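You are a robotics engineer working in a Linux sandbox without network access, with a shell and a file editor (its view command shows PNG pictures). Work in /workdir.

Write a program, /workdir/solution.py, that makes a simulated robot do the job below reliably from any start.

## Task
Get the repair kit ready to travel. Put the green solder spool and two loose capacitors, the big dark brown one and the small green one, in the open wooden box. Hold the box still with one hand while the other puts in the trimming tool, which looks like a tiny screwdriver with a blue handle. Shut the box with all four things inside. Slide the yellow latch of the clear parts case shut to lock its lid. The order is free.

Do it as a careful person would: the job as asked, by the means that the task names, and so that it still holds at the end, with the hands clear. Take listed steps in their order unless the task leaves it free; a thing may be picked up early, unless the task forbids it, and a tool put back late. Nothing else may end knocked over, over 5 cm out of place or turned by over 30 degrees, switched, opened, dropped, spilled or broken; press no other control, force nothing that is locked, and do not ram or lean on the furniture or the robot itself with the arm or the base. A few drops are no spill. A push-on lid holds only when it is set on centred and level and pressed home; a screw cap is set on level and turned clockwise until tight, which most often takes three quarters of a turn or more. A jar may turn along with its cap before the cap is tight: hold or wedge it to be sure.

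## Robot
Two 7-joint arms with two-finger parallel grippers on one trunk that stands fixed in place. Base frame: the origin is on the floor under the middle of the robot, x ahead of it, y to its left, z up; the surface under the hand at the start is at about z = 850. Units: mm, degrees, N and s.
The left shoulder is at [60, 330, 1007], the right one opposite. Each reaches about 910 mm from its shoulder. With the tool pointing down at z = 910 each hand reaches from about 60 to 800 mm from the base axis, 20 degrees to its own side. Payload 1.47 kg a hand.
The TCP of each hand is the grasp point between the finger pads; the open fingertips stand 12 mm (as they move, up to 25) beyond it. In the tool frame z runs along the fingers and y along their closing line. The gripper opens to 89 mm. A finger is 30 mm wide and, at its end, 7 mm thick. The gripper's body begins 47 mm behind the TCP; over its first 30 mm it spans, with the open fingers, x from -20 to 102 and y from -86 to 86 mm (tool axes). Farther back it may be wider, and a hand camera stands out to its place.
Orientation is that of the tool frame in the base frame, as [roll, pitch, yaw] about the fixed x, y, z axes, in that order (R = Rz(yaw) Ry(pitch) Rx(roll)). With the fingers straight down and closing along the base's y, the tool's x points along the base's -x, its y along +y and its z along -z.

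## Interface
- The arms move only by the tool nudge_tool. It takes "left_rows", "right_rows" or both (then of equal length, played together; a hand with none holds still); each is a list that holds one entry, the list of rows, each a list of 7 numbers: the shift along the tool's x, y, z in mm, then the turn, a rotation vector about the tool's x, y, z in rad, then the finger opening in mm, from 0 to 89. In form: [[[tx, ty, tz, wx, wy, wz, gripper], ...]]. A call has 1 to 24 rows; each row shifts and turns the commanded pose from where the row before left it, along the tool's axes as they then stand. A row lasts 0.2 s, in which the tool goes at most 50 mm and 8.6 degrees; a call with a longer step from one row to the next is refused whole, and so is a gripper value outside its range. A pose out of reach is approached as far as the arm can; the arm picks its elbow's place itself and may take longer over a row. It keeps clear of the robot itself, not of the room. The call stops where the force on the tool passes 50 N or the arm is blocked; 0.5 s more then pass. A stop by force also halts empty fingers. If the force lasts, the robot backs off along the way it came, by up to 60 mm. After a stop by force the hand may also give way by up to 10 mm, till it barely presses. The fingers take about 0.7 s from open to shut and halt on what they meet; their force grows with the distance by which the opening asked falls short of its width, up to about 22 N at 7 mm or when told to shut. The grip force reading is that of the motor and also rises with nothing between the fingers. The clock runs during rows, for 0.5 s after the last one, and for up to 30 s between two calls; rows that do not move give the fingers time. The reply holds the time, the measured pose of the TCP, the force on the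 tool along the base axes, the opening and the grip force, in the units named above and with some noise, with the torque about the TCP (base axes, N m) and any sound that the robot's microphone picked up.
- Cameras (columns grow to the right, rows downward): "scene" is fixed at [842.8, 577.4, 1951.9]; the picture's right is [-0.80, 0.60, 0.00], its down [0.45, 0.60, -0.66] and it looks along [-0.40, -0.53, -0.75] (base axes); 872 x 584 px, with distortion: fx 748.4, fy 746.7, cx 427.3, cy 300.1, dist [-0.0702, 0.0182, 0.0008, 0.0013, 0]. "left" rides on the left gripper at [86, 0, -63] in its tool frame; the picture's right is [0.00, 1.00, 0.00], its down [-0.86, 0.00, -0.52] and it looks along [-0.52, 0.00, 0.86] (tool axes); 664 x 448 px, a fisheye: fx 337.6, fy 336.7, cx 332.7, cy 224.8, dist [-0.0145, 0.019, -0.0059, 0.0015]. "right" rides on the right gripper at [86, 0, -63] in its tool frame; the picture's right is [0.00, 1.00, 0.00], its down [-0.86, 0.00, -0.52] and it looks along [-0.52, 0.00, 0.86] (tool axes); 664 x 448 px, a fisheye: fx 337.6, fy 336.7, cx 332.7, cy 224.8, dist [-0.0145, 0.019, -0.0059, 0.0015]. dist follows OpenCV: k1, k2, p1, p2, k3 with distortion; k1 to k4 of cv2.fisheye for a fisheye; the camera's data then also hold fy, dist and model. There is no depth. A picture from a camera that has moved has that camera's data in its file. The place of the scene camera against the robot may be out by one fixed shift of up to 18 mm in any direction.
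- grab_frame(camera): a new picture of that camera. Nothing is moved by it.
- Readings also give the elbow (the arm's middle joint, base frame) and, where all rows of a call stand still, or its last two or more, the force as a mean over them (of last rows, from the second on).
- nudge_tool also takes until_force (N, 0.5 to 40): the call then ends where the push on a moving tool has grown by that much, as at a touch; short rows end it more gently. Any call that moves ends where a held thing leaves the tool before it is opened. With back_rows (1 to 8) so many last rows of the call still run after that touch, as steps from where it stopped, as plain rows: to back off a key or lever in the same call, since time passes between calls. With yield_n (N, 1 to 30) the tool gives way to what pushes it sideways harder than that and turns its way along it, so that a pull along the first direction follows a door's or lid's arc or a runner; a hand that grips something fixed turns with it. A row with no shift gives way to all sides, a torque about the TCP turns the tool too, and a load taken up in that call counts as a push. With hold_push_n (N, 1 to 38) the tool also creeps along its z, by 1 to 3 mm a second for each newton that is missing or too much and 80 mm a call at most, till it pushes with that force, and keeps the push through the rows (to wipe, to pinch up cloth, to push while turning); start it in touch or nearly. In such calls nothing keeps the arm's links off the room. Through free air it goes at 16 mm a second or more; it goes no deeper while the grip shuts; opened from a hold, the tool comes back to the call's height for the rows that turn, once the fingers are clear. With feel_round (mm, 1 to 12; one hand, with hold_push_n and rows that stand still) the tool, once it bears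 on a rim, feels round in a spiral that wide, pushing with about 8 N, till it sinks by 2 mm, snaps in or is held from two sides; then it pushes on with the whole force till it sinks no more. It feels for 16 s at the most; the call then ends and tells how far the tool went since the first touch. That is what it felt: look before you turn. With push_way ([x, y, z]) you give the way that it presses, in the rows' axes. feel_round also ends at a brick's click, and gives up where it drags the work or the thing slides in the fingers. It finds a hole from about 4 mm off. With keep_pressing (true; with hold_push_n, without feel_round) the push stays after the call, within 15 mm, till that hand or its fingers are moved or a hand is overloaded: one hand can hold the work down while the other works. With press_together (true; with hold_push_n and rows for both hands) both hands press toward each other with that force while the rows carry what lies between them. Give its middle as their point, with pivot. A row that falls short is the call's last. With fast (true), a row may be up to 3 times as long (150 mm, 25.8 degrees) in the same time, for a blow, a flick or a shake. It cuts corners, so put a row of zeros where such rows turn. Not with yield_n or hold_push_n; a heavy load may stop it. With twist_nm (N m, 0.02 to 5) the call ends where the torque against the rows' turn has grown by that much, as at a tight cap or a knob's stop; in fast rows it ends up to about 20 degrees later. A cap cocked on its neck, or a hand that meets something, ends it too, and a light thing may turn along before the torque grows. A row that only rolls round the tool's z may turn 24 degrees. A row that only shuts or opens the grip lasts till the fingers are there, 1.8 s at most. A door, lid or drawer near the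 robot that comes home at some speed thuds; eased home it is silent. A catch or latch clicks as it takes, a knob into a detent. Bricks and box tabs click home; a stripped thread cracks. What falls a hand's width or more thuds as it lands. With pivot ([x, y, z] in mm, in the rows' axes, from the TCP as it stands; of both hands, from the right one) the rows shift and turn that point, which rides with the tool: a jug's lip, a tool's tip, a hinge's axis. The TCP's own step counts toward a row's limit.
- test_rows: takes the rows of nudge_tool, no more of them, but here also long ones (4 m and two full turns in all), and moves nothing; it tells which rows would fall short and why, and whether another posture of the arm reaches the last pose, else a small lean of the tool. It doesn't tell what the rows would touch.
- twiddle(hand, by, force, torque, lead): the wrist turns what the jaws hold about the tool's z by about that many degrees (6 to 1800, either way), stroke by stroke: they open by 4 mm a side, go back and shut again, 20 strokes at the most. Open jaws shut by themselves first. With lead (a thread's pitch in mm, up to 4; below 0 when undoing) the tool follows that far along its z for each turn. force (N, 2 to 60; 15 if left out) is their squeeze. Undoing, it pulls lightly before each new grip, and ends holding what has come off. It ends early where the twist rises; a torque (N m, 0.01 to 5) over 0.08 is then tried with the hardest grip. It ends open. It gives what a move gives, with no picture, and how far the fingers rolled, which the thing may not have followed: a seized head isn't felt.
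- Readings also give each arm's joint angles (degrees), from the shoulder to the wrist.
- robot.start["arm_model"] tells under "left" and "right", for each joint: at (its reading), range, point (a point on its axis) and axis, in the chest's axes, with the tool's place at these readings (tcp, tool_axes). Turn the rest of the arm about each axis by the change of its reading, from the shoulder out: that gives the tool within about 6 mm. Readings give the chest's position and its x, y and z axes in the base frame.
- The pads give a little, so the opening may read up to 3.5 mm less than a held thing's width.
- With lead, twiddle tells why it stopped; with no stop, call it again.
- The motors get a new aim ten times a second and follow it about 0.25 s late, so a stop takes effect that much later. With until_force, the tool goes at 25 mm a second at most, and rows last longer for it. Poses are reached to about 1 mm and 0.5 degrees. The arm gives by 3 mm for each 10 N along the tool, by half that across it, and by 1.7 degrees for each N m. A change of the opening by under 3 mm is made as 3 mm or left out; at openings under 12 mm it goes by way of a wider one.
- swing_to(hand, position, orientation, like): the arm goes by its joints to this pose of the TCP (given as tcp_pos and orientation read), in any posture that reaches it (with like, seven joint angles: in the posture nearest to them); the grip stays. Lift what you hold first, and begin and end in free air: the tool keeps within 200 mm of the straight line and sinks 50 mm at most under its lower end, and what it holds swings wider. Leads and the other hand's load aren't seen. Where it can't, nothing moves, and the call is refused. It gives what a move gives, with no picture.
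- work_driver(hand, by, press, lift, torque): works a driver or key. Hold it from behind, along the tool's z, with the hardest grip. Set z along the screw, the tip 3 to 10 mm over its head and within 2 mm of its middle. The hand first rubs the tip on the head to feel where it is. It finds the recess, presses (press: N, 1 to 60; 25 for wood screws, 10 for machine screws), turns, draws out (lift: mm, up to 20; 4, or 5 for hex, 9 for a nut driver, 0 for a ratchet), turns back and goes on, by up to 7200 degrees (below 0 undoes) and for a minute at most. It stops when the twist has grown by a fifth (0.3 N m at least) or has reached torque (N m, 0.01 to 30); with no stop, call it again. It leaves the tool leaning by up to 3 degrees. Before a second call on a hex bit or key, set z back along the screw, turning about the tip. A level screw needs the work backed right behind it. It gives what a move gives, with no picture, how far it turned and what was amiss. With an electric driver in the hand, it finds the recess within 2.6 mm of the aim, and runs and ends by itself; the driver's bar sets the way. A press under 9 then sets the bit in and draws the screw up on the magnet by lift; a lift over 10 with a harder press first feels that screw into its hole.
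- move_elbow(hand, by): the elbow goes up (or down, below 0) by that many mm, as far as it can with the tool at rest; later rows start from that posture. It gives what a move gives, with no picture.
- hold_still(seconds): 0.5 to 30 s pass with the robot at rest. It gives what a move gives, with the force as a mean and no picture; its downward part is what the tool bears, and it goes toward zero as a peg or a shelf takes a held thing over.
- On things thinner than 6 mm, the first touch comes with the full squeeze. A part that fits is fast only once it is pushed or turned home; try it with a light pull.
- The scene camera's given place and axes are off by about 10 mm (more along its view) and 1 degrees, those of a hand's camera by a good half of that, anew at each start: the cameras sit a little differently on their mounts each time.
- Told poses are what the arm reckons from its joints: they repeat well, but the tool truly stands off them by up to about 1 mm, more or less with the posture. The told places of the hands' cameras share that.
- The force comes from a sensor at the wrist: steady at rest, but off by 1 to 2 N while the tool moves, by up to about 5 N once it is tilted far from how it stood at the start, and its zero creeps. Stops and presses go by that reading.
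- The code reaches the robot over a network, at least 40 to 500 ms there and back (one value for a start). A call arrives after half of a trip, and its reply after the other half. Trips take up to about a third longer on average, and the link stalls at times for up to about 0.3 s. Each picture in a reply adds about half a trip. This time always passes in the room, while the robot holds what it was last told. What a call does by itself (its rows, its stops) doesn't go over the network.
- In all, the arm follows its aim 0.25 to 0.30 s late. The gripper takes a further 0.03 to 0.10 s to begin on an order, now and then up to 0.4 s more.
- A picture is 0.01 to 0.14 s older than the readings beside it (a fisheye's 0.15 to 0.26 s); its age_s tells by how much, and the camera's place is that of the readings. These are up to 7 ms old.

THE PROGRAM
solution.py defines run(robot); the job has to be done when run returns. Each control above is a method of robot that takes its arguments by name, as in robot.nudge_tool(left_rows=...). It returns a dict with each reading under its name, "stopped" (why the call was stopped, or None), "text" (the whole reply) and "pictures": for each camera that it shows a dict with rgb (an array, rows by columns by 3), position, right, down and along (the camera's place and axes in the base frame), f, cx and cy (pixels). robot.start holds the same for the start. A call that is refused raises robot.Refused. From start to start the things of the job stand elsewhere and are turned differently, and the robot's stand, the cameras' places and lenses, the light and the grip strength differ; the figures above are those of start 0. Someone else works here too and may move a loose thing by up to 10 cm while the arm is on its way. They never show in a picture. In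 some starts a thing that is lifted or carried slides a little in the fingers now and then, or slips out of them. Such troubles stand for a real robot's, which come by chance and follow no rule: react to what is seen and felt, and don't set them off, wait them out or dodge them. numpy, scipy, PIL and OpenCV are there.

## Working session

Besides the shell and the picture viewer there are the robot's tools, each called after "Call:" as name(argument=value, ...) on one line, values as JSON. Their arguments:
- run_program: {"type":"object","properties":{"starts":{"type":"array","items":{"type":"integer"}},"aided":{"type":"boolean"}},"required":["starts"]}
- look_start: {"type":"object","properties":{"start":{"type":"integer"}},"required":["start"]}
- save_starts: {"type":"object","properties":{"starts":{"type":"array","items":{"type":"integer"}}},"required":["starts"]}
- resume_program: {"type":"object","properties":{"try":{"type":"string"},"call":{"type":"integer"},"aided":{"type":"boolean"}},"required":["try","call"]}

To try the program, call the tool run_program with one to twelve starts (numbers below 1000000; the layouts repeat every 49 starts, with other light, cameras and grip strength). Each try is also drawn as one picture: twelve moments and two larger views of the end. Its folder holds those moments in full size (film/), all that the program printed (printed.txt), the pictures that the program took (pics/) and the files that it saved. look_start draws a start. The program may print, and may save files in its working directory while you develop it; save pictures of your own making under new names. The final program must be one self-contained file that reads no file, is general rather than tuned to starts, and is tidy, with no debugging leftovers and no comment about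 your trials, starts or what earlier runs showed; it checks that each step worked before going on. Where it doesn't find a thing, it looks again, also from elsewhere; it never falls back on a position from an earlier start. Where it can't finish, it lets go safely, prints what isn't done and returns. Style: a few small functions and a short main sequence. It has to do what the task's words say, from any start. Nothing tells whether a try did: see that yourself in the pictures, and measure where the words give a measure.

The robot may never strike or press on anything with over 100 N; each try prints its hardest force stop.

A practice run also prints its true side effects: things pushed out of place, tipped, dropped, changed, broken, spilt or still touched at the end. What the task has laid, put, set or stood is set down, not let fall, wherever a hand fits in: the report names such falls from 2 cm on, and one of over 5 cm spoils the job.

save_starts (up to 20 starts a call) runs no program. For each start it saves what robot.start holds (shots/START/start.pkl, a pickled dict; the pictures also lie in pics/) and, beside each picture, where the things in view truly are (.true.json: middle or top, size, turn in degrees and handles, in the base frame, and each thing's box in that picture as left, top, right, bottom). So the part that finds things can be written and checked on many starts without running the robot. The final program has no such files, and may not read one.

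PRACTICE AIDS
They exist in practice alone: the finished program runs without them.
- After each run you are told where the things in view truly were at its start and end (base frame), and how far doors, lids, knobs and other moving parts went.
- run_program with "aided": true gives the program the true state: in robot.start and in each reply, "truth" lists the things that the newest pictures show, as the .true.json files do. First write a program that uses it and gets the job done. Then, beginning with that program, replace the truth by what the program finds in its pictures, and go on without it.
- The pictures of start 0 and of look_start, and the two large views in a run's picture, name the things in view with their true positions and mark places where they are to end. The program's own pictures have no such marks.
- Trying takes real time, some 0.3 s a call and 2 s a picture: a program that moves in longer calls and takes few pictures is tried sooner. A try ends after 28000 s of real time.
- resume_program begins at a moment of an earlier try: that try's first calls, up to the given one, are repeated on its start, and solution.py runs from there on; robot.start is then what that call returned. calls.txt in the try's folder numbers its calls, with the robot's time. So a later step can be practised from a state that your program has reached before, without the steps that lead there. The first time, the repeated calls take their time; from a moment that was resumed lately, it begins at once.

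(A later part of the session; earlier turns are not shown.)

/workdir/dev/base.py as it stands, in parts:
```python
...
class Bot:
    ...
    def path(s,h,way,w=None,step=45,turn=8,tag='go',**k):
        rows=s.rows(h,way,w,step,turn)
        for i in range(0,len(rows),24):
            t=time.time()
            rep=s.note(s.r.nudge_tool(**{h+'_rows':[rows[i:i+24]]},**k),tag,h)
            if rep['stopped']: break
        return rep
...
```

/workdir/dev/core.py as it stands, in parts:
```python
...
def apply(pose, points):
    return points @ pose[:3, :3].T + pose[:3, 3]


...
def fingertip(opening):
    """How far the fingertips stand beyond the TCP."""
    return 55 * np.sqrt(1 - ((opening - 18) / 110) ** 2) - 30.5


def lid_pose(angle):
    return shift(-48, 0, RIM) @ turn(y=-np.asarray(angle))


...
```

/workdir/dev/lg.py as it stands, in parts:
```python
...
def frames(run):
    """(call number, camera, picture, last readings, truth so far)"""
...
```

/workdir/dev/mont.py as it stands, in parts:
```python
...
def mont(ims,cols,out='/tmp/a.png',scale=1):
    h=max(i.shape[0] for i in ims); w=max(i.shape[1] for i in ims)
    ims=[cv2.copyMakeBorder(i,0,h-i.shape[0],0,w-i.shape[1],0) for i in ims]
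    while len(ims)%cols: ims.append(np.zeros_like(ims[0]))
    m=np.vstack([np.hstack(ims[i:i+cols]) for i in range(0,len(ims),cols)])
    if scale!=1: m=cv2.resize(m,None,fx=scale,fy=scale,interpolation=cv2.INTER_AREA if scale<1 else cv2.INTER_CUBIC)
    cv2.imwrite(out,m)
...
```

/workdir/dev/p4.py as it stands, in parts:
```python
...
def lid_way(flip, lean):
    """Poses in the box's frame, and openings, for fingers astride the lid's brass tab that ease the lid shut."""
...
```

```bash
cd /workdir && cat dev/p4.py dev/tail.py dev/mk.sh
```

```text
# ---------------------------------------------------------------- steps

def line_up(bench, name, plan):
    """Hover over the thing and look; gives the grasp, or None if the thing calls for a new plan."""
    arm, thing, expected = plan.arm, THINGS[name], bench.loose[name]
    arm.other.park()
    arm.travel(over_grasp(expected @ np.linalg.inv(plan.held)), thing.width + 14)
    seen = bench.note(arm.look())
    if name not in seen:
        raise Trouble(f"the {name} is not where it was")
    pose = seen[name][0]
    twist = 0 if name == "spool" else wrap(heading_of(pose) - heading_of(expected), thing.symmetry)
    bench.loose[name] = pose = shift(*pose[:3, 3]) @ turn(z=heading_of(expected) + twist)
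    grasp = pose @ np.linalg.inv(plan.held)
    print('  seen', name, pose[:2, 3].round(1), round(heading_of(pose)), 'off', round(distance(pose, expected), 1), round(twist), 'doubt', round(seen[name][1], 3)) #D
    steady = distance(pose, expected) < 15 and abs(twist) < 20
    return grasp if steady and grasp_room(bench, arm, name, grasp[None])[0] > 1 else None


def pick_up(bench, name, plan, grasp):
    arm, thing = plan.arm, THINGS[name]
    arm.move(grasp @ shift(z=-38))
    if (short := arm.touch(grasp)) > 3.5:
        raise Trouble(f"a finger met something beside the {name}")
    if arm.bench.readings["stopped"]:
        arm.follow(shift(z=1) @ arm.aim)
    if not -5 < arm.grip(0) - thing.width < 3:
        arm.grip(thing.width + 14)
        raise Trouble(f"the fingers missed the {name}")
    del bench.loose[name]
    arm.load, arm.source = plan.held @ thing.blocks, arm.aim
    arm.move([shift(z=8) @ arm.aim, shift(z=8) @ over_grasp(arm.aim)], step=15)


def let_go(arm, spare):
    arm.follow(shift(z=0.7) @ arm.aim)
    arm.grip(min(89, arm.read("width") + spare))
    arm.load = NOTHING


def set_on_table(arm, pose):
    """Put what the hand holds down on the table, with the hand in that pose."""
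    arm.travel(shift(z=8) @ over_grasp(pose))
    arm.move(shift(z=8) @ pose @ shift(z=-30))
    if arm.touch(shift(z=8) @ pose) < 3:
        arm.touch(shift(z=-3) @ pose)
    let_go(arm, 14)
    arm.move(over_grasp(arm.aim))


def stand_aside(bench, arm):
    """Make way, with the load low over the table, for the other hand to come to the box."""
    y = bench.box[1, 3] + arm.side * 280
    if arm.side * (arm.aim[1, 3] - y) < 0:
        x, heading = grid((340, 400), np.arange(0, 360, 30)).T
        spots = shift(x, y, TABLE + 100) @ downward(heading)
        spots = spots[arm.room(spots[:, None], 20, bench.obstacles(), arm.load, far=20) > 15]
        arm.travel(min(spots, key=lambda spot: abs(arm.solve(spot[None])[0][0, 6] - arm.read("joint angles")[6])))


def hold_box(bench, arm, pinch):
    arm.travel(over_pinch(bench.box @ pinch), 20)
    bench.follow_box(arm.look())
    arm.move(shift(z=30) @ bench.box @ pinch)
    if arm.touch(bench.box @ pinch) > 3 or not 2.5 < arm.grip(0) < 9:
        raise Trouble("the fingers did not get hold of the box's wall")


def release_box(arm):
    arm.grip(20)
    arm.move(over_pinch(arm.aim), step=15)


def put_in(bench, name, plan):
    arm, thing = plan.arm, THINGS[name]
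    arm.travel(over_place(bench.box @ plan.place))
    bench.follow_box(arm.look())
    place = bench.box @ plan.place
    arm.move(shift(z=60) @ place)
    arm.touch(shift(z=FLOOR - 3 - (plan.place @ plan.held)[2, 3]) @ place)
    pose = np.linalg.inv(bench.box) @ arm.tool @ plan.held
    print('  down', name, pose[:3, 3].round(1), round(heading_of(pose))) #D
    if arm.read("width") < thing.width - 5 or pose[2, 3] > min(FLOOR + 17, RIM - thing.height):
        raise Trouble(f"the {name} did not go down into the box")
    let_go(arm, 7)
    bench.packed[name] = shift(*pose[:2, 3], FLOOR) @ turn(z=heading_of(pose))
    arm.move(over_place(place), step=15)


def pack(bench, name):
    """Put one thing into the box; the other hand holds the box still for the trimming tool."""
    for _ in range(6):
        if name in bench.packed:
            return
        if name not in bench.loose or bench.box is None:
            raise Trouble(f"the {name} or the open box is not in sight")
        direct = plan_packing(bench, name)
        plan = direct or plan_relay(bench, name)
        print('  plan', name, plan.arm.name, bool(direct), (plan.held[2, :3] * 57).round(), (plan.place @ plan.held)[:3, 3].round(), None if plan.pinch is None else plan.pinch[:3, 2:].round(1).T.tolist()) #D
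        if (grasp := line_up(bench, name, plan)) is None:
            continue
        pick_up(bench, name, plan, grasp)
        if not direct:
            set_on_table(plan.arm, plan.place)
            bench.loose[name] = plan.place @ plan.held
        elif plan.pinch is None:
            put_in(bench, name, plan)
        else:
            stand_aside(bench, plan.arm)
            hold_box(bench, plan.arm.other, plan.pinch)
            put_in(bench, name, plan)
            release_box(plan.arm.other)
    if name not in bench.packed:
        raise Trouble(f"the {name} does not keep still")


def lid_way(flip, lean):
    """Poses in the box's frame, and openings, for fingers astride the lid's brass tab that ease the lid shut."""
    angles = np.r_[np.arange(LID_OPEN + 5, 20, -5), np.arange(20, 1, -2)]
    openings = np.interp(angles, (0, 45, 100), (50, 36, 28))
    tips = (lid_pose(angles) @ (104, -29.5, 2.5, 1))[:, :3]
    turned = turn(y=np.interp(angles, (0, 35, 100), (30, 26, -8))) @ downward(flip * 90, 0, lean)
    return shift(*tips.T) @ turned @ shift(0, flip * openings / 2, 15 - fingertip(openings)), openings


def best_way(bench, ways, opening, obstacles):
    """Of these ways of the hand, the first that an arm can follow freely; gives (arm, index)."""
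    arms = sorted(bench.arms, key=lambda arm: abs(np.linalg.norm(ways[0, -1, :2, 3] - arm.points[0, :2]) - 420))
    free = np.array([arm.room(ways, opening, obstacles) > 2 for arm in arms]).T
    if not free.any():
        raise Trouble("neither hand can get there")
    index, which = np.argwhere(free)[0]
    arms[which].other.park()
    return arms[which], index


def shut_lid(bench):
    ways, openings = zip(*(lid_way(flip, lean) for lean in (0, 12, -12) for flip in (1, -1)))
    ways = np.array([np.r_[[way[0] @ shift(z=-70)], way, [shift(x=16) @ way[-1]]] for way in ways])
    body = bench.box @ block((-47, 35), (-72, 72), (0, 36))
    arm, index = best_way(bench, bench.box @ ways, 50, np.r_[bench.obstacles(with_box=False), [body]])
    arm.travel(bench.box @ ways[index, 0], openings[index][0])
    bench.follow_box(arm.look())
    way = bench.box @ ways[index]
    arm.move(way[0] @ shift(z=35))
    if arm.touch(way[1]) > 3:
        raise Trouble("a finger met the lid's edge")
    arm.move(way[2:-1], openings[index][1:], step=6)
    arm.move(way[-1], step=1.2)
    bench.lid = 0.0
    arm.move(way[-1] @ shift(z=-70))


def lid_gap(bench):
    """Touch the top of the lid near its front; gives how far it stands above its shut height."""
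    ways = bench.box @ shift(25, 0, RIM + 6.4 + fingertip(20) + np.array([40, 8])) @ downward(np.arange(4) * 90)[:, None]
    arm, index = best_way(bench, ways, 20, bench.obstacles())
    arm.travel(ways[index, 0], 20)
    gap = arm.touch(shift(z=-12) @ ways[index, 1]) - 4
    arm.move(ways[index, 0])
    return gap


def case_shift(before, after, latch):
    """How far the parts case has moved along the latch's way between two pictures from one place."""
    points = apply(latch, grid(np.arange(-14, 90), np.arange(-120, 121), (35,))).reshape(104, -1, 3)
    a, b = (sample(np.where(view.hidden | (view.grey > 1), np.nan, view.grey), view.pixels(points))
            for view in (before, after))
    a[:45, 75:166] = np.nan
    return min(range(-4, 20), key=lambda dx: np.nanmean(abs(a[4:-20] - b[4 + dx:dx - 20])))


def lock_case(bench):
    """Press on the yellow latch, which also holds the light case down, and slide it shut."""
    if bench.latch is None:
        raise Trouble("the latch is not in sight")
    ways = shift(z=60 + fingertip(20) + np.array([45, 6])) @ downward(np.array([180, 0]))[:, None]
    arm, index = best_way(bench, bench.latch @ ways, 20, bench.obstacles())
    hover, ready = bench.latch @ ways[index, 0], ways[index, 1]
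    arm.travel(hover, 20)
    first = arm.look()
    start = latch = find_latch(first)
    slid = 0
    for _ in range(3):
        if latch is None:
            raise Trouble("the latch is not where it was")
        arm.move(shift(z=8) @ latch @ ready)
        if not 1 < arm.touch(shift(z=-11) @ latch @ ready) < 9:
            raise Trouble("the fingers did not land on the latch")
        arm.follow(shift(*latch[:3, 0] * (15 - slid)) @ arm.aim, step=1, hold_push_n=15)
        arm.move([shift(z=15) @ arm.tool, hover], step=15)
        view = arm.look()
        if (latch := find_latch(view)) is not None:
            slid = (np.linalg.inv(start) @ latch)[0, 3] - case_shift(first, view, start)
            print('  latch', (np.linalg.inv(start) @ latch)[:2, 3].round(1), 'slid', round(slid, 1)) #D
            if slid > 10.5:
                return
    raise Trouble("the latch does not slide")


def close_box(bench):
    if len(bench.packed) < len(THINGS):
        raise Trouble("not all four things are inside")
    if bench.lid:
        shut_lid(bench)
    gap = lid_gap(bench)
    print('  lid gap', round(gap, 1)) #D
    if gap > 2.5:
        raise Trouble("the lid stands ajar")


def free_hands(bench):
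    """Put back what a hand still holds, open the fingers and raise both hands."""
    for arm in sorted(bench.arms, key=lambda arm: -len(arm.load)):
        if arm.read("width") < 2:
            arm.load = NOTHING
        if len(arm.load):
            arm.follow(shift(z=40) @ arm.aim, step=15)
            set_on_table(arm, arm.source)
        elif arm.opening == 0:
            arm.grip(20)
        if arm.aim[2, 3] < HIGH:
            arm.follow(arm.aim @ shift(z=-50), step=15)
        arm.park()


def attempt(bench, step, *arguments):
    """Try a step a few times, looking the table over anew after each trouble; gives whether it worked."""
    for again in range(4):
        try:
            if again:
                free_hands(bench)
                look_again(bench)
            step(bench, *arguments)
            return True
        except (Trouble, bench.robot.Refused) as trouble:
            print(f"{step.__name__}: {trouble}")
    return False


def look_again(bench):
    bench.box, bench.loose = None, {}
    search(bench, [], LOOKOUTS + MORE_LOOKOUTS)


def survey(bench):
    search(bench, first_look(bench), MORE_LOOKOUTS)
    print('  survey', bench.edge, {k: (*p[:2, 3].round().tolist(), round(heading_of(p))) for k, p in {**bench.loose, 'box': bench.box, 'latch': bench.latch}.items() if p is not None}) #D


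def run(robot):
    bench = Bench(robot)
    attempt(bench, survey)
    undone = [f"the {name} is not in the box" for name in THINGS if not attempt(bench, pack, name)]
    if undone or not attempt(bench, close_box):
        undone.append("the box is not shut")
    if not attempt(bench, lock_case):
        undone.append("the parts case is not locked")
    attempt(bench, free_hands)
    print("Not done: " + "; ".join(undone) if undone else "The repair kit is ready to travel.")


# ---- dev logger
import sys, pickle, time, traceback
class _Proxy:
    def __init__(s, r): s.r=r; s.start=r.start; s.Refused=r.Refused; s.log=[('start',{},r.start)]
    def __getattr__(s, n):
        def f(**k):
            try: rep=getattr(s.r,n)(**k)
            except s.r.Refused as e:
                print('  #',len(s.log),n,'REFUSED',e); raise
            s.log.append((n,k,rep))
            h=k.get('hand') or ('left' if 'left_rows' in k else 'right' if 'right_rows' in k else None)
            extra=[l for l in rep['text'].split('\n') if l.startswith('heard')]
            who=[f.name for f in traceback.extract_stack()[:-1] if f.name not in('call','follow','run','_run','<module>','attempt','move','picture','<listcomp>') and f.name[0]!='_' and f.name!='main'][-2:]
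            if h and h+'_tcp_pos' in rep:
                print('  #',len(s.log)-1,'%.0f'%rep['time_s'],'>'.join(who),h[0],rep[h+'_tcp_pos'],'F',rep[h+'_contact_force'],'w',rep[h+'_width'],'q',[round(a) for a in rep[h+'_joint angles']],rep['stopped'] or '',*extra)
            elif n!='hold_still': print('  #',len(s.log)-1,'>'.join(who),n,k.get('camera',''),*extra, rep['text'][:300] if n=='test_rows' and 'fall short' in rep['text'] else '')
            return rep
        return f
_run=run
def run(robot):
    real=sys.stdout; sys.stdout=open('out.txt','w',buffering=1); p=_Proxy(robot); t=time.process_time()
    try: _run(p)
    except BaseException: traceback.print_exc(file=sys.stdout)
    print('cpu %.0f'%(time.process_time()-t),'calls',len(p.log))
    pickle.dump(p.log,open('log.pkl','wb')); sys.stdout.close(); sys.stdout=real
    print(''.join([l for l in open('out.txt') if not l.startswith('  ')][-8:])[-700:])
cd /workdir/dev; cat p1.py p1b.py p2.py p3.py p4.py > core.py; cat core.py tail.py > ../solution.py; python3 -c "import ast;ast.parse(open('/workdir/solution.py').read())"
```

```bash
cd /workdir && sed -i 's/np.arange(LID_OPEN + 5, 20, -5)/np.arange(LID_OPEN - 5, 20, -5)/' dev/p4.py && sh dev/mk.sh && python3 -c "
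import sys; sys.path.insert(0,'dev')
from core import *
w,o=lid_way(1,0)
for p,op in list(zip(w,o))[:3]:
    for s in (1,-1): print(op, apply(p,np.array([[0,s*op/2,fingertip(op)]])).round(1))
print(apply(lid_pose(105),np.array([[104,-29,0],[104,-29,8],[90,-29,0],[90,-29,8]])).round(1))
"
```

```text
28.0 [[-94.2 -29.5 129.2]]
28.0 [[-66.4 -29.5 133.1]]
28.727272727272727 [[-86.7 -29.5 131.8]]
28.727272727272727 [[-58.1 -29.5 134.5]]
29.454545454545453 [[-79.2 -29.5 133.6]]
29.454545454545453 [[-49.8 -29.5 135. ]]
[[-74.9 -29.  146.5]
 [-82.6 -29.  144.4]
 [-71.3 -29.  132.9]
 [-79.  -29.  130.9]]
```

Call:
run_program(starts=[0], aided=true)

```text
start 0: the program ran to its end; ended at 529 s after 244 calls; force stops 0; side effects: none; picture: runs/011_start0/film.png
truly, at the start (base frame, mm): solder spool middle [502.0, -281.0, 861.0], turned -26.0 degrees; wooden box top [327.0, 164.0, 860.0], turned 118.0 degrees; 4700 microfarad radial capacitor middle [347.0, -290.0, 859.0], turned -46.0 degrees; wooden box middle [327.0, 164.0, 873.0], turned 118.0 degrees; 470 microfarad 50 volt radial capacitor middle [385.0, -97.0, 856.0], turned 144.0 degrees; trimming tool middle [293.0, -282.0, 854.0], turned -109.0 degrees; wooden box lid middle [357.0, 108.0, 942.0], turned to 105.0 degrees (shut 0.0, open 105.0); case latch middle [674.0, -299.0, 907.0], slid to 0.0 (shut 12.0, open 0.0); empty label core middle [400.0, -410.0, 863.0], turned -90.0 degrees; film capacitor middle [586.0, -244.0, 854.0], turned -136.0 degrees; 1000 microfarad axial capacitor middle [573.0, -169.0, 857.0], turned -26.0 degrees; film capacitor middle [593.0, -277.0, 854.0], turned -3.0 degrees; 1000 microfarad axial capacitor middle [550.0, -134.0, 857.0], turned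 -14.0 degrees; 680 microfarad radial capacitor middle [551.0, -390.0, 856.0], turned -95.0 degrees; 1000 microfarad axial capacitor middle [592.0, -185.0, 860.0], turned 46.0 degrees; 680 microfarad radial capacitor middle [567.0, -382.0, 856.0], turned -82.0 degrees
truly, at the end (base frame, mm): solder spool middle [349.0, 165.0, 871.0], turned 90.0 degrees; wooden box top [327.0, 164.0, 860.0], turned 118.0 degrees; 4700 microfarad radial capacitor middle [300.0, 139.0, 869.0], turned 115.0 degrees; wooden box middle [327.0, 164.0, 873.0], turned 118.0 degrees; 470 microfarad 50 volt radial capacitor middle [382.0, -99.0, 856.0], turned 143.0 degrees; trimming tool middle [305.0, 166.0, 864.0], turned 34.0 degrees; wooden box lid middle [358.0, 108.0, 942.0], turned to 105.0 degrees (shut 0.0, open 105.0); case latch middle [734.0, -309.0, 907.0], slid to 12.5 (shut 12.0, open 0.0); empty label core middle [400.0, -410.0, 863.0], turned -90.0 degrees
truly, parts that move: wooden box lid turns from 0 (shut) to 105 (open) degrees: 105 at the start, 105 to 105 on the way, 105 at the end; case latch slides from 12 (shut) to 0 (open) mm: 0 at the start, 0 to 12.5 on the way, 12.5 at the end; tester switch slides from 0 (shut) to 14 (open) mm: 0 at the start, 0 to 0 on the way, 0 at the end; tester start key slides from 0 (shut) to 2 (open) mm: -0 at the start, -0 to -0 on the way, -0 at the end; tester dial turns from 0 (shut) to 120 (open) degrees: 0 at the start, 0 to 0 on the way, 0 at the end; tester cover turns from 0 (shut) to 100 (open) degrees: -0 at the start, -0 to -0 on the way, -0 at the end; parts scale tare button slides from 0 (shut) to 2 (open) mm: -0 at the start, -0 to -0 on the way, -0 at the end; parts case lid turns from 0 (shut) to 180 (open)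 degrees: -0 at the start, -0 to -0 on the way, -0 at the end
pack: the box is not where it was
pack: the box is not where it was
lock_case: the right hand did not get there (None)
lock_case: the right hand did not get there (None)
lock_case: the right hand did not get there (None)
lock_case: the right hand did not get there (None)
Not done: the small capacitor is not in the box; the box is not shut; the parts case is not locked
cpu 21 calls 245
```

```bash
cd /workdir && cut -c1-190 runs/011_start0/out.txt | sed 's/\[//g; s/\]//g; s/, /,/g' | head -150
```

```text
  # 1 4 travel>swing r 199.4,-600.1,1119.9 F 0.2,-0.1,-0.2 w 88.8 q -60,-32,-2,121,-1,91,-61 
  # 2 6 travel>swing l 339.5,219.9,1130.0 F -0.5,0.9,-0.3 w 88.8 q 17,-16,0,105,6,110,-143 
  # 4 survey>first_look grab_frame left 
  # 5 8 travel>swing l 430.2,230.5,1130.2 F -0.3,0.3,0.1 w 88.8 q 16,-13,-1,102,1,95,-146 
  # 7 survey>first_look grab_frame left 
  # 8 12 travel>swing l 360.4,20.6,1129.6 F -0.2,1.2,-0.6 w 88.8 q 37,6,2,83,13,107,-120 
  # 10 survey>first_look grab_frame left 
  # 11 19 travel>swing l 200.0,600.4,1120.1 F 0.4,0.1,-0.1 w 88.8 q -60,-32,-2,121,-1,91,-61 
  # 12 22 travel>swing r 339.8,-219.3,1129.6 F 0.2,-0.4,0.4 w 88.8 q 16,-16,1,105,6,110,-143 
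  # 14 survey>first_look grab_frame right 
  # 15 25 travel>swing r 430.3,-230.1,1130.5 F 0.1,-0.1,-0.3 w 88.8 q 15,-13,0,102,1,95,-146 
  # 17 survey>first_look grab_frame right 
  # 18 28 travel>swing r 359.2,-19.4,1129.5 F 0.2,-0.3,0.3 w 88.8 q 38,5,1,83,13,107,-120 
  # 20 survey>first_look grab_frame right 
  survey 258 {'small capacitor': (388.0,-99.0,148),'spool': (502.0,-281.0,170),'big capacitor': (344.0,-287.0,134),'tool': (299.0,-266.0,-109),'box': (326.0,164.0,118),'latch'
  plan tool right True  10.  -0. -56. 11. 36. 10. -0.0,0.6,-0.8,43.8,-46.1,58.2
  # 21 37 line_up>travel r 302.9,-250.9,932.2 F -0.1,-0.3,-0.1 w 26.9 q 20,-36,4,154,-6,70,-46 
  # 23 line_up>look grab_frame right 
  seen tool  297.2 -265.4 -109 off 1.9 0 doubt 0.043
  # 24 40 pack>pick_up r 301.8,-252.7,916.1 F 0.0,-0.2,0.2 w 26.9 q 20,-36,4,156,-6,66,-46 
  # 25 42 pick_up>touch r 300.1,-258.8,877.8 F 0.3,-0.1,0.2 w 26.9 q 19,-33,3,161,-7,58,-45 
  # 26 43 pick_up>grip r 300.1,-258.7,877.8 F 0.1,-0.2,0.0 w 12.7 q 19,-33,3,161,-7,58,-45 
  # 27 45 pack>pick_up r 302.3,-249.5,940.6 F 0.0,0.1,-0.4 w 12.7 q 20,-37,4,153,-6,71,-46 
  # 28 49 hold_box>travel l 345.9,223.5,967.9 F 0.3,1.7,-0.9 w 19.9 q -51,-7,53,124,24,98,23 
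  # 30 hold_box>look grab_frame left 
  box moved by -0.5 -0.4 -0.3 (np.float64(0.98),229)
  # 31 51 pack>hold_box l 346.0,223.6,937.8 F 0.1,1.9,-0.9 w 19.9 q -50,-4,54,127,22,92,24 
  # 32 53 hold_box>touch l 346.3,223.7,908.4 F 0.2,1.6,-0.5 w 19.9 q -50,0,54,130,20,86,25 
  # 33 55 hold_box>grip l 346.3,223.6,908.4 F -0.3,1.3,-0.6 w 6.0 q -50,0,54,130,20,86,25 
  # 34 60 put_in>travel r 291.1,-25.1,1060.7 F -0.1,0.3,-0.4 w 12.7 q 45,-20,9,122,-3,77,-97 
  # 35 65 put_in>travel r 283.4,151.9,974.8 F -0.2,0.2,-0.1 w 12.7 q 53,5,14,112,-8,54,-142 
  # 37 put_in>look grab_frame right 
  box moved by -0.  -1.7 0.3 (np.float64(0.99),235)
  # 38 67 pack>put_in r 285.1,152.3,949.0 F -0.4,0.3,0.0 w 12.7 q 53,7,15,114,-8,51,-143 
  # 39 71 put_in>touch r 284.9,152.3,888.0 F -0.2,0.2,0.5 w 12.7 q 52,12,14,118,-11,42,-140 stopped in row 13 (right hand): the force on the tool changed by as much as was as
  down tool 10.9 36.8  9.7 -84
  # 40 72 put_in>let_go r 284.9,152.3,888.1 F -0.4,0.0,0.0 w 12.7 q 52,12,14,118,-11,42,-140 
  # 41 73 let_go>grip r 284.9,152.3,888.1 F -0.3,-0.1,-0.4 w 19.2 q 52,12,14,118,-11,42,-140 
  # 42 75 pack>put_in r 285.8,153.0,973.4 F -0.1,0.0,-0.4 w 19.2 q 51,6,16,111,-8,55,-143 
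  # 43 76 release_box>grip l 346.3,223.7,908.4 F 0.1,1.7,-0.7 w 19.9 q -50,0,54,130,20,86,25 
  # 44 78 pack>release_box l 346.1,224.0,968.5 F 0.1,1.6,-0.9 w 19.9 q -49,-7,51,124,23,97,23 
  plan spool right True   0.   0. -57. -11. -22.  11. None
  # 45 82 park>travel l 198.9,599.8,1120.6 F -0.1,0.5,-0.2 w 19.9 q -55,-33,-5,121,-3,92,-60 
  # 46 87 line_up>travel r 372.2,-21.3,1059.4 F 0.0,0.3,-0.1 w 58.1 q 37,-12,8,115,-2,72,-85 
  # 47 93 line_up>travel r 475.8,-229.4,1059.0 F 0.2,0.0,0.0 w 58.1 q 15,-10,-1,113,-1,77,-15 
  # 48 96 line_up>travel r 500.9,-281.6,929.1 F -0.2,-0.1,0.3 w 58.1 q 10,-2,-4,126,0,57,2 
  # 50 line_up>look grab_frame right 
  seen spool  500.8 -278.9 -175 off 2.6 0 doubt 0.028
  # 51 99 pack>pick_up r 501.0,-278.4,913.0 F 0.1,0.2,0.0 w 58.1 q 10,-1,-4,128,0,54,2 
  # 52 101 pick_up>touch r 501.3,-278.6,874.3 F 0.0,-0.3,-0.2 w 58.1 q 10,2,-4,130,0,47,1 
  # 53 102 pick_up>grip r 501.2,-278.6,874.7 F -0.5,0.0,0.0 w 43.2 q 10,2,-4,131,0,47,2 
  # 54 104 pack>pick_up r 501.0,-278.7,936.9 F 0.2,0.4,-1.0 w 43.2 q 10,-3,-3,125,0,58,2 
  # 55 110 put_in>travel r 351.1,165.5,1016.2 F -0.2,-0.3,-0.9 w 43.2 q 44,19,21,86,-11,76,-51 
  # 56 111 put_in>travel r 351.7,165.7,971.0 F 0.1,-0.3,-0.7 w 43.2 q 43,20,21,91,-12,69,-50 
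  # 58 put_in>look grab_frame right 
  box moved by 0.4 1.4 -0.2 (np.float64(0.87),196)
  # 59 114 pack>put_in r 350.5,164.9,946.5 F 0.0,-0.3,-0.9 w 43.2 q 43,22,21,94,-12,66,-50 
  # 60 117 put_in>touch r 350.0,164.4,889.5 F 0.1,0.5,0.3 w 43.2 q 43,25,20,99,-14,58,-48 stopped in row 13 (right hand): the force on the tool changed by as much as was aske
  down spool -11.6 -22.   15.1 179
  # 61 118 put_in>let_go r 349.9,164.2,889.9 F 0.1,0.1,-1.0 w 43.2 q 43,25,20,99,-14,58,-48 
  # 62 119 let_go>grip r 350.3,164.6,890.3 F 0.0,-0.2,0.0 w 50.4 q 43,25,20,99,-14,58,-48 
  # 63 121 pack>put_in r 350.3,164.9,970.6 F 0.0,0.1,-0.5 w 50.4 q 43,21,22,91,-12,69,-50 
  plan big capacitor right True   0.  -0. -57. -17.  36.  12. None
  # 64 127 line_up>travel r 348.6,-86.4,1060.8 F -0.3,-0.1,-0.5 w 32.4 q 30,-19,12,120,-2,80,14 
  # 65 132 line_up>travel r 347.2,-287.3,932.4 F -0.2,-0.2,-0.2 w 32.4 q 8,-34,0,154,0,61,54 
  # 67 line_up>look grab_frame right 
  seen big capacitor  344.3 -284.9 133 off 2.6 -1 doubt 0.031
  # 68 134 pack>pick_up r 344.1,-284.5,914.2 F -0.4,-0.2,0.1 w 32.4 q 8,-34,1,156,0,57,55 
  # 69 137 pick_up>touch r 343.6,-285.0,875.3 F 0.0,-0.1,0.3 w 32.4 q 8,-29,1,160,1,49,55 
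  # 70 138 pick_up>grip r 343.6,-284.9,875.8 F 0.1,-0.2,0.2 w 17.5 q 8,-30,1,160,1,49,55 
  # 71 140 pack>pick_up r 343.4,-285.0,938.7 F -0.2,-0.2,-0.2 w 17.5 q 9,-36,0,153,0,62,55 
  # 72 145 put_in>travel r 321.5,-64.0,1060.0 F -0.1,-0.1,0.0 w 17.5 q 35,-18,9,119,1,82,6 
  # 73 150 put_in>travel r 301.3,134.2,973.4 F 0.2,0.0,0.2 w 17.5 q 46,15,20,97,-10,75,-45 
  # 75 put_in>look grab_frame right 
  box moved by 0.2 0.2 0.4 (np.float64(0.97),244)
  # 76 153 pack>put_in r 302.0,134.2,948.5 F -0.3,-0.6,-0.4 w 17.5 q 46,16,20,100,-10,71,-44 
  # 77 156 put_in>touch r 302.1,133.9,889.4 F -0.1,-0.2,1.2 w 17.5 q 46,20,20,105,-12,63,-42 stopped in row 14 (right hand): the force on the tool changed by as much as was a
  down big capacitor -17.8  36.5  13.6 176
  # 78 157 put_in>let_go r 302.1,133.9,889.4 F -0.1,0.0,0.8 w 17.5 q 46,20,20,105,-12,63,-42 
  # 79 158 let_go>grip r 302.1,133.9,889.3 F -0.2,0.0,0.1 w 24.5 q 46,20,20,105,-12,63,-42 
  # 80 160 pack>put_in r 301.8,134.3,972.4 F -0.1,-0.2,-0.1 w 24.5 q 46,15,21,98,-10,74,-45 
  plan small capacitor left True   0.   0. -57. 21. 38. 21. None
  # 81 166 park>travel r 227.9,-410.5,1079.6 F -0.1,-0.2,0.1 w 24.5 q 12,-59,-15,139,-16,103,-28 
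  # 82 168 park>travel r 202.4,-600.4,1117.6 F 0.1,0.1,-0.3 w 24.5 q 5,-49,-38,119,-28,101,-29 
  # 83 174 line_up>travel l 366.1,-22.4,1060.5 F 0.6,0.3,-0.1 w 25.9 q -54,-45,72,101,42,94,-12 
  # 84 176 line_up>travel l 387.0,-99.0,931.4 F 0.5,0.3,0.1 w 25.9 q -65,-52,94,100,53,81,-13 
  # 86 line_up>look grab_frame left 
  seen small capacitor 386.7 -99.1 144 off 0.8 -4 doubt 0.035
  # 87 179 pack>pick_up l 387.2,-99.2,914.0 F 0.3,0.3,0.4 w 25.9 q -65,-53,95,102,54,79,-18 
  # 88 181 pick_up>touch l 387.2,-99.6,875.5 F 0.1,0.2,0.3 w 25.9 q -66,-55,98,104,57,75,-19 
  # 89 182 pick_up>grip l 387.2,-99.6,875.4 F 0.1,0.1,0.2 w 12.0 q -66,-55,98,104,57,75,-19 
  # 90 184 pack>pick_up l 387.0,-99.4,938.5 F 0.3,-0.1,-0.2 w 12.0 q -65,-51,94,99,52,82,-16 
  # 91 190 put_in>travel l 318.6,72.3,1060.4 F 0.4,-0.4,0.2 w 12.0 q -37,-70,49,129,48,92,73 
  # 92 193 put_in>travel l 282.3,163.1,982.0 F -0.1,-0.3,0.1 w 12.0 q -43,-78,48,143,48,103,105 
  # 94 put_in>look grab_frame left 
pack: the box is not where it was
  # 95 196 free_hands l 282.0,163.3,1022.0 F 0.0,0.3,-0.4 w 12.0 q -45,-75,44,137,44,106,105 
  # 96 202 set_on_table>travel l 349.9,-5.6,1060.0 F 0.8,0.5,0.1 w 12.0 q -40,-39,62,114,45,87,32 
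  # 97 206 set_on_table>travel l 387.7,-98.8,938.7 F 0.1,0.3,0.1 w 12.0 q -67,-37,105,101,38,72,-8 
  # 98 207 free_hands>set_on_table l 387.6,-99.0,914.4 F 0.0,0.2,0.0 w 12.0 q -68,-38,107,104,40,69,-10 
  # 99 209 set_on_table>touch l 387.5,-98.8,884.2 F 0.4,0.1,0.1 w 12.0 q -69,-40,109,106,42,65,-11 
  # 100 211 set_on_table>touch l 388.1,-98.8,875.5 F 0.4,-0.1,0.4 w 12.0 q -70,-41,110,106,43,64,-12 stopped in row 3 (left hand): the force on the tool changed by as much as
  # 101 212 set_on_table>let_go l 388.1,-98.8,875.5 F 0.3,-0.2,0.3 w 12.0 q -70,-41,110,106,43,64,-12 
  # 102 213 let_go>grip l 387.7,-99.5,876.4 F -0.1,0.1,0.0 w 25.9 q -70,-41,110,106,43,65,-11 
  # 103 214 free_hands>set_on_table l 387.1,-97.8,931.2 F -0.2,0.1,-0.1 w 25.9 q -67,-37,105,102,38,71,-9 
  # 104 216 free_hands l 387.1,-98.8,981.1 F 0.2,0.2,-0.3 w 25.9 q -67,-35,102,97,35,77,-7 
  # 105 221 park>travel l 242.0,445.3,1089.9 F 0.2,-0.4,0.0 w 25.9 q -30,-57,3,140,-4,91,-36 
  # 106 223 park>travel l 200.3,600.8,1120.7 F -0.2,0.1,0.4 w 25.9 q -35,-35,-18,121,-10,92,-51 
  # 107 226 travel>swing r 340.4,-219.6,1130.5 F 0.2,-0.7,0.5 w 24.5 q 18,-16,-1,105,6,110,-142 
  # 108 228 travel>grip r 340.2,-219.9,1130.0 F 0.0,-0.5,0.2 w 88.3 q 18,-16,-1,105,6,110,-142 
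  # 110 search>look grab_frame right 
  plan small capacitor left True   0.  -0. -57. 21. 38. 21. None
  # 111 232 travel>swing r 199.4,-600.5,1119.8 F -0.1,0.0,-0.4 w 88.3 q -60,-32,-2,121,-1,91,-61 
  # 112 238 line_up>travel l 366.9,-21.2,1059.9 F 0.6,0.3,0.3 w 25.9 q -39,-18,78,104,17,81,3 
  # 113 240 line_up>travel l 387.7,-98.5,931.1 F 0.5,-0.1,0.0 w 25.9 q -71,-32,112,102,32,68,-4 
  # 115 line_up>look grab_frame left 
  seen small capacitor 387.4 -99.3 144 off 1.2 -1 doubt 0.036
  # 116 243 pack>pick_up l 387.6,-99.4,913.6 F 0.1,0.1,0.2 w 25.9 q -72,-33,113,104,34,66,-6 
  # 117 245 pick_up>touch l 387.7,-99.4,875.1 F 0.1,0.0,0.2 w 25.9 q -74,-36,117,106,36,62,-7 
  # 118 246 pick_up>grip l 387.6,-99.4,875.2 F 0.2,0.0,0.1 w 12.5 q -74,-36,117,106,36,62,-7 
  # 119 248 pack>pick_up l 387.1,-99.7,938.3 F 0.0,0.2,-0.4 w 12.0 q -71,-32,112,102,31,69,-4 
  # 120 254 put_in>travel l 313.5,84.5,1059.2 F 0.5,-0.6,0.2 w 12.0 q -28,-61,50,128,36,87,86 
  # 121 257 put_in>travel l 282.3,162.7,980.8 F 0.3,0.1,0.3 w 12.0 q -33,-68,47,145,43,93,111 
  # 123 put_in>look grab_frame left 
pack: the box is not where it was
  # 124 260 free_hands l 281.8,162.5,1020.5 F 0.0,0.1,-0.2 w 12.0 q -34,-66,43,139,39,98,112 
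  # 125 265 set_on_table>travel l 354.6,-17.6,1060.1 F 0.6,0.2,-0.6 w 12.0 q -27,-20,62,111,28,78,38 
  # 126 269 set_on_table>travel l 386.5,-100.0,938.5 F 0.2,0.2,-0.2 w 12.0 q -2,30,66,102,-29,68,36 
  # 127 270 free_hands>set_on_table l 386.4,-100.1,914.3 F -0.3,0.1,0.2 w 12.0 q -1,31,64,104,-31,64,37 
  # 128 272 set_on_table>touch l 386.7,-100.0,883.9 F -0.1,0.1,0.0 w 12.0 q 0,33,62,106,-33,61,39 
  # 129 274 set_on_table>touch l 387.1,-100.2,875.7 F 0.1,-0.2,0.9 w 12.0 q 0,34,62,107,-34,60,40 stopped in row 3 (left hand): the force on the tool changed by as much as wa
  # 130 275 set_on_table>let_go l 387.0,-100.0,876.8 F 0.2,0.0,-0.1 w 12.0 q 0,34,62,107,-34,60,40 
  # 131 276 let_go>grip l 387.1,-100.0,876.7 F -0.2,0.0,0.1 w 25.9 q 0,34,62,107,-34,60,40 
  # 132 277 free_hands>set_on_table l 387.0,-99.4,931.4 F 0.1,0.2,-0.4 w 25.9 q -2,30,65,103,-29,66,36 
  # 133 278 free_hands l 386.6,-99.6,980.7 F 0.1,0.3,-0.2 w 25.9 q -3,26,67,98,-25,73,34 
  # 134 284 park>travel l 241.3,445.0,1089.4 F -0.1,0.3,-0.2 w 25.9 q -27,-46,3,134,-7,99,-32 
  # 135 286 park>travel l 200.3,601.1,1120.6 F 0.1,0.3,-0.5 w 25.9 q -31,-36,-21,121,-12,93,-49 
  # 136 289 travel>swing r 340.0,-219.8,1129.7 F 0.2,-0.4,0.2 w 88.3 q 16,-16,0,105,6,110,-143 
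  # 138 search>look grab_frame right 
  plan small capacitor left True   0.  -0. -57. 21. 38. 21. None
  # 139 293 travel>swing r 199.5,-599.7,1120.2 F -0.2,-0.1,0.0 w 88.3 q -59,-32,-2,121,-1,91,-61 
  # 140 299 line_up>travel l 365.5,-22.9,1060.3 F -0.1,0.2,-0.1 w 25.9 q -33,-13,75,104,11,79,8 
  # 141 301 line_up>travel l 386.3,-100.7,930.6 F -0.1,0.1,0.1 w 25.9 q -73,-30,115,102,29,67,-2 
  # 143 line_up>look grab_frame left 
  seen small capacitor  386.3 -100.7 143 off 1.1 -1 doubt 0.034
  # 144 304 pack>pick_up l 386.7,-99.9,913.8 F 0.0,0.0,0.0 w 25.9 q -73,-31,116,104,31,65,-4 
  # 145 306 pick_up>touch l 386.1,-100.3,877.0 F 0.1,0.3,-0.1 w 25.9 q -75,-34,118,106,34,60,-6 
  # 146 307 pick_up>grip l 386.0,-100.2,875.9 F 0.1,0.1,0.2 w 12.5 q -75,-34,119,107,34,60,-6 
  # 147 309 pack>pick_up l 386.5,-99.7,940.0 F -0.3,0.2,-0.3 w 12.5 q -73,-29,115,102,28,68,-3 
  # 148 315 put_in>travel l 312.8,85.5,1060.7 F 0.1,-0.3,0.5 w 12.5 q -25,-57,50,127,32,85,89 
```

View /workdir/runs/011_start0/film.png

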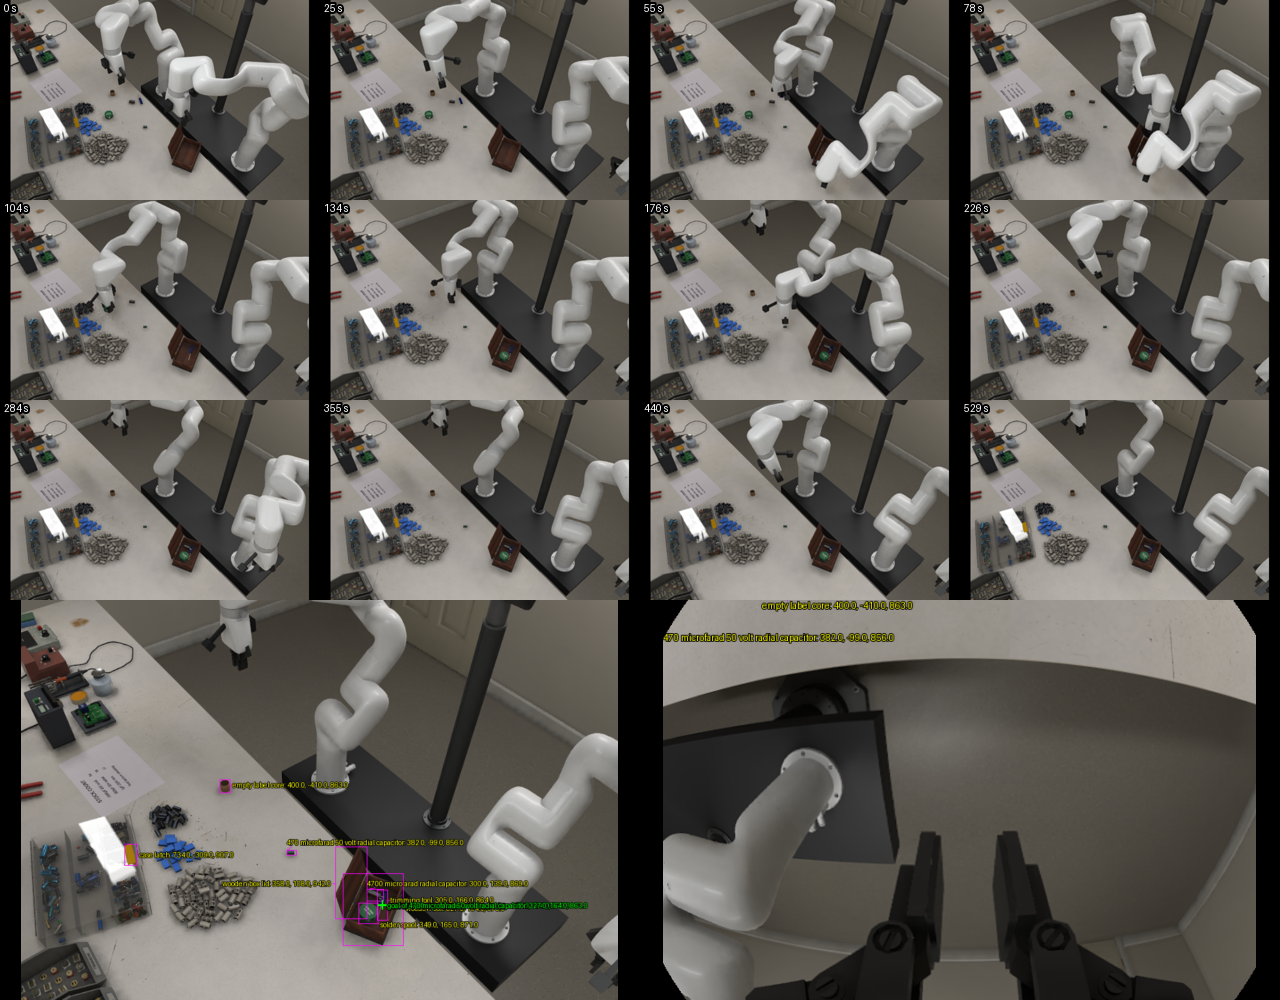

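```bash
cd /workdir && cat > dev/show.sh <<'E'
# usage: show.sh run from to
cut -c1-200 runs/$1/out.txt | sed 's/\[//g; s/\]//g; s/, /,/g; s/stopped in row/STOP/; s/the force on the tool changed.*/touch/; s/^  //' | sed -n "$2,$3p"
E
grep -n lock_case runs/011_start0/out.txt | head -2 | cut -c1-60; sh dev/show.sh 011_start0 196 222; ls runs/011_start0/pics | head -40; cat dev/lg.py dev/mont.py
```

```text
184:  # 182 394 lock_case>travel r [676.8, -299.9, 979.4] F 
185:  # 184 lock_case>look grab_frame right 
# 194 417 set_on_table>touch l 384.9,-101.7,875.8 F 0.0,0.0,0.1 w 12.0 q 23,22,34,108,-15,55,26 STOP 3 (left hand): touch
# 195 418 set_on_table>let_go l 384.9,-101.9,875.8 F 0.1,0.1,-0.2 w 12.0 q 23,22,34,108,-15,55,26 
# 196 419 let_go>grip l 385.0,-101.5,876.8 F -0.1,0.0,-0.5 w 25.9 q 23,22,34,108,-15,55,26 
# 197 420 free_hands>set_on_table l 384.5,-101.1,931.3 F 0.1,0.3,-0.5 w 25.9 q 22,18,35,104,-11,62,24 
# 198 422 free_hands l 385.0,-102.2,982.1 F -0.2,0.1,-0.7 w 25.9 q 22,16,36,98,-10,70,22 
# 199 428 park>travel l 242.7,445.0,1088.7 F 0.2,0.6,-0.2 w 25.9 q 0,-52,-14,135,-15,99,-18 
# 200 430 park>travel l 202.1,600.8,1120.0 F 0.1,0.1,-0.3 w 25.9 q -3,-44,-35,119,-24,99,-34 
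# 201 431 free_hands r 676.2,-300.0,1016.9 F -0.2,-0.4,-0.3 w 20.4 q -21,34,38,68,-20,84,28 
# 202 436 park>travel r 199.5,-600.0,1120.6 F -0.5,-0.3,0.1 w 20.4 q -53,-33,-6,121,-3,91,-59 
# 203 439 travel>swing r 340.0,-219.7,1130.3 F 0.5,-0.6,0.7 w 20.4 q 16,-16,0,105,6,110,-142 
# 204 440 travel>grip r 340.3,-220.3,1129.8 F 0.1,-0.6,0.2 w 88.8 q 16,-16,0,105,6,110,-142 
# 206 search>look grab_frame right 
# 207 448 lock_case>travel r 639.7,-289.0,996.3 F 0.2,-0.4,0.2 w 19.9 q 9,24,-7,81,4,78,-3 
# 208 449 lock_case>travel r 677.4,-298.5,980.1 F -0.3,-0.2,0.1 w 19.9 q 10,30,-10,74,5,76,14 
# 210 lock_case>look grab_frame right 
# 211 452 lock_case r 692.0,-299.2,949.6 F -0.3,-0.5,0.3 w 19.9 q 9,34,-10,73,6,73,15 
# 212 454 lock_case>touch r 691.4,-298.9,936.1 F -0.3,-0.4,0.9 w 19.9 q 9,34,-10,75,6,71,15 STOP 4 (right hand): touch
# 213 458 lock_case r 706.4,-301.5,935.8 F -4.4,1.1,14.3 w 20.4 q 8,37,-9,70,6,72,14 
# 214 460 lock_case r 676.1,-300.6,964.3 F -0.1,-0.1,0.2 w 19.9 q 10,30,-9,77,5,73,14 
lock_case: the right hand did not get there (None)
# 215 462 free_hands r 675.9,-300.1,1014.4 F -0.1,-0.3,-0.2 w 19.9 q 9,30,-9,69,5,81,15 
# 216 467 park>travel r 199.4,-598.9,1122.0 F -0.3,-0.5,0.1 w 19.9 q -10,-42,-32,120,-21,97,-37 
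# 217 470 travel>swing r 339.9,-219.6,1129.9 F 0.0,-0.8,0.1 w 19.9 q 18,-16,-1,105,6,110,-142 
# 218 471 travel>grip r 340.4,-220.1,1130.1 F -0.2,-0.6,0.2 w 88.8 q 18,-16,-1,105,6,110,-142 
# 220 search>look grab_frame right 
# 221 479 lock_case>travel r 639.0,-292.7,995.7 F -0.1,-0.4,-0.1 w 19.7 q 10,23,-8,82,4,78,-3 
# 222 480 lock_case>travel r 676.4,-300.6,978.5 F 0.1,-0.5,0.2 w 19.7 q 11,30,-11,75,5,76,14 
000_left.json
000_left.png
000_right.json
000_right.png
000_scene.json
000_scene.png
005_left.json
005_left.png
008_left.json
008_left.png
012_left.json
012_left.png
017_right.json
017_right.png
021_right.json
021_right.png
024_right.json
024_right.png
028_right.json
028_right.png
037_left.json
037_left.png
047_right.json
047_right.png
064_right.json
064_right.png
075_right.json
075_right.png
086_right.json
086_right.png
096_right.json
096_right.png
110_left.json
110_left.png
119_left.json
119_left.png
138_right.json
138_right.png
144_left.json
144_left.png
import pickle,numpy as np
def load(run): return pickle.load(open(f'/workdir/runs/{run}/log.pkl','rb'))
def frames(run):
    """(call number, camera, picture, last readings, truth so far)"""
    out=[];last=None;T={}
    for i,(n,k,rep) in enumerate(load(run)):
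        if 'left_tcp_pos' in rep: last=rep
        for t in rep.get('truth',[]):
            if 'top' not in t: T[t['name']]=t
        for c,p in rep.get('pictures',{}).items():
            if c!='scene': out.append((i,c,p,last,dict(T)))
    return out
NAMES={'spool':'solder spool','big capacitor':'4700 microfarad radial capacitor','small capacitor':'470 microfarad 50 volt radial capacitor','tool':'trimming tool'}
import sys,cv2,numpy as np
def mont(ims,cols,out='/tmp/a.png',scale=1):
    h=max(i.shape[0] for i in ims); w=max(i.shape[1] for i in ims)
    ims=[cv2.copyMakeBorder(i,0,h-i.shape[0],0,w-i.shape[1],0) for i in ims]
    while len(ims)%cols: ims.append(np.zeros_like(ims[0]))
    m=np.vstack([np.hstack(ims[i:i+cols]) for i in range(0,len(ims),cols)])
    if scale!=1: m=cv2.resize(m,None,fx=scale,fy=scale,interpolation=cv2.INTER_AREA if scale<1 else cv2.INTER_CUBIC)
    cv2.imwrite(out,m)
if __name__=='__main__':
    cols=int(sys.argv[1]); sc=float(sys.argv[2]); ims=[]
    for f in sys.argv[3:]:
        im=cv2.imread(f); cv2.putText(im,f.split('/')[-1][:-4],(5,20),0,0.6,(0,0,255),2); ims.append(im)
    mont(ims,cols,scale=sc)
```

```bash
cd /workdir && cat > dev/pics.py <<'E'
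import sys; sys.path.insert(0,'/workdir/dev')
from lg import *; from mont import mont; import cv2
run=sys.argv[1]; want=[int(a) for a in sys.argv[4:]]
ims=[]
for i,c,p,last,T in frames(run):
    if (not want and i>0) or i in want:
        im=p['rgb'][...,::-1].copy(); cv2.putText(im,f'{i} {c}',(5,25),0,0.9,(0,0,255),2); ims.append(im)
mont(ims,int(sys.argv[2]),scale=float(sys.argv[3]))
E
sh dev/show.sh 011_start0 182 192; python3 dev/pics.py 011_start0 3 0.7 23 30 37 58 75 94 123 184 210
```

```text
# 180 387 park>travel l 215.7,513.2,1091.8 F 0.4,-0.3,-0.1 w 12.0 q -10,-54,-23,134,-17,95,-5 
# 181 389 park>travel l 199.0,600.0,1119.4 F -0.2,0.0,-0.3 w 12.0 q 0,-47,-36,120,-26,100,-32 
# 182 394 lock_case>travel r 676.8,-299.9,979.4 F 0.4,-0.4,-0.4 w 20.4 q -24,35,40,74,-22,79,30 
# 184 lock_case>look grab_frame right 
# 185 396 lock_case r 675.4,-295.6,948.7 F 0.1,0.0,-0.1 w 20.4 q -24,35,39,79,-22,74,30 
# 186 398 lock_case>touch r 676.7,-296.3,936.0 F 0.1,-0.2,1.2 w 20.4 q -24,36,38,80,-23,72,30 STOP 4 (right hand): touch
# 187 402 lock_case r 691.3,-298.6,935.5 F -4.7,0.1,15.1 w 20.9 q -22,39,37,75,-24,73,30 
# 188 403 lock_case r 676.2,-299.9,967.4 F 0.1,-0.6,0.5 w 20.4 q -24,34,38,76,-21,76,29 
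lock_case: the right hand did not get there (None)
# 189 404 free_hands l 199.0,599.7,1158.9 F 0.0,0.3,-0.5 w 12.0 q 0,-44,-35,112,-24,105,-33 
# 190 410 set_on_table>travel l 360.9,-1.0,1059.4 F 0.6,-0.4,0.2 w 12.0 q 15,-8,32,110,0,77,14 
```

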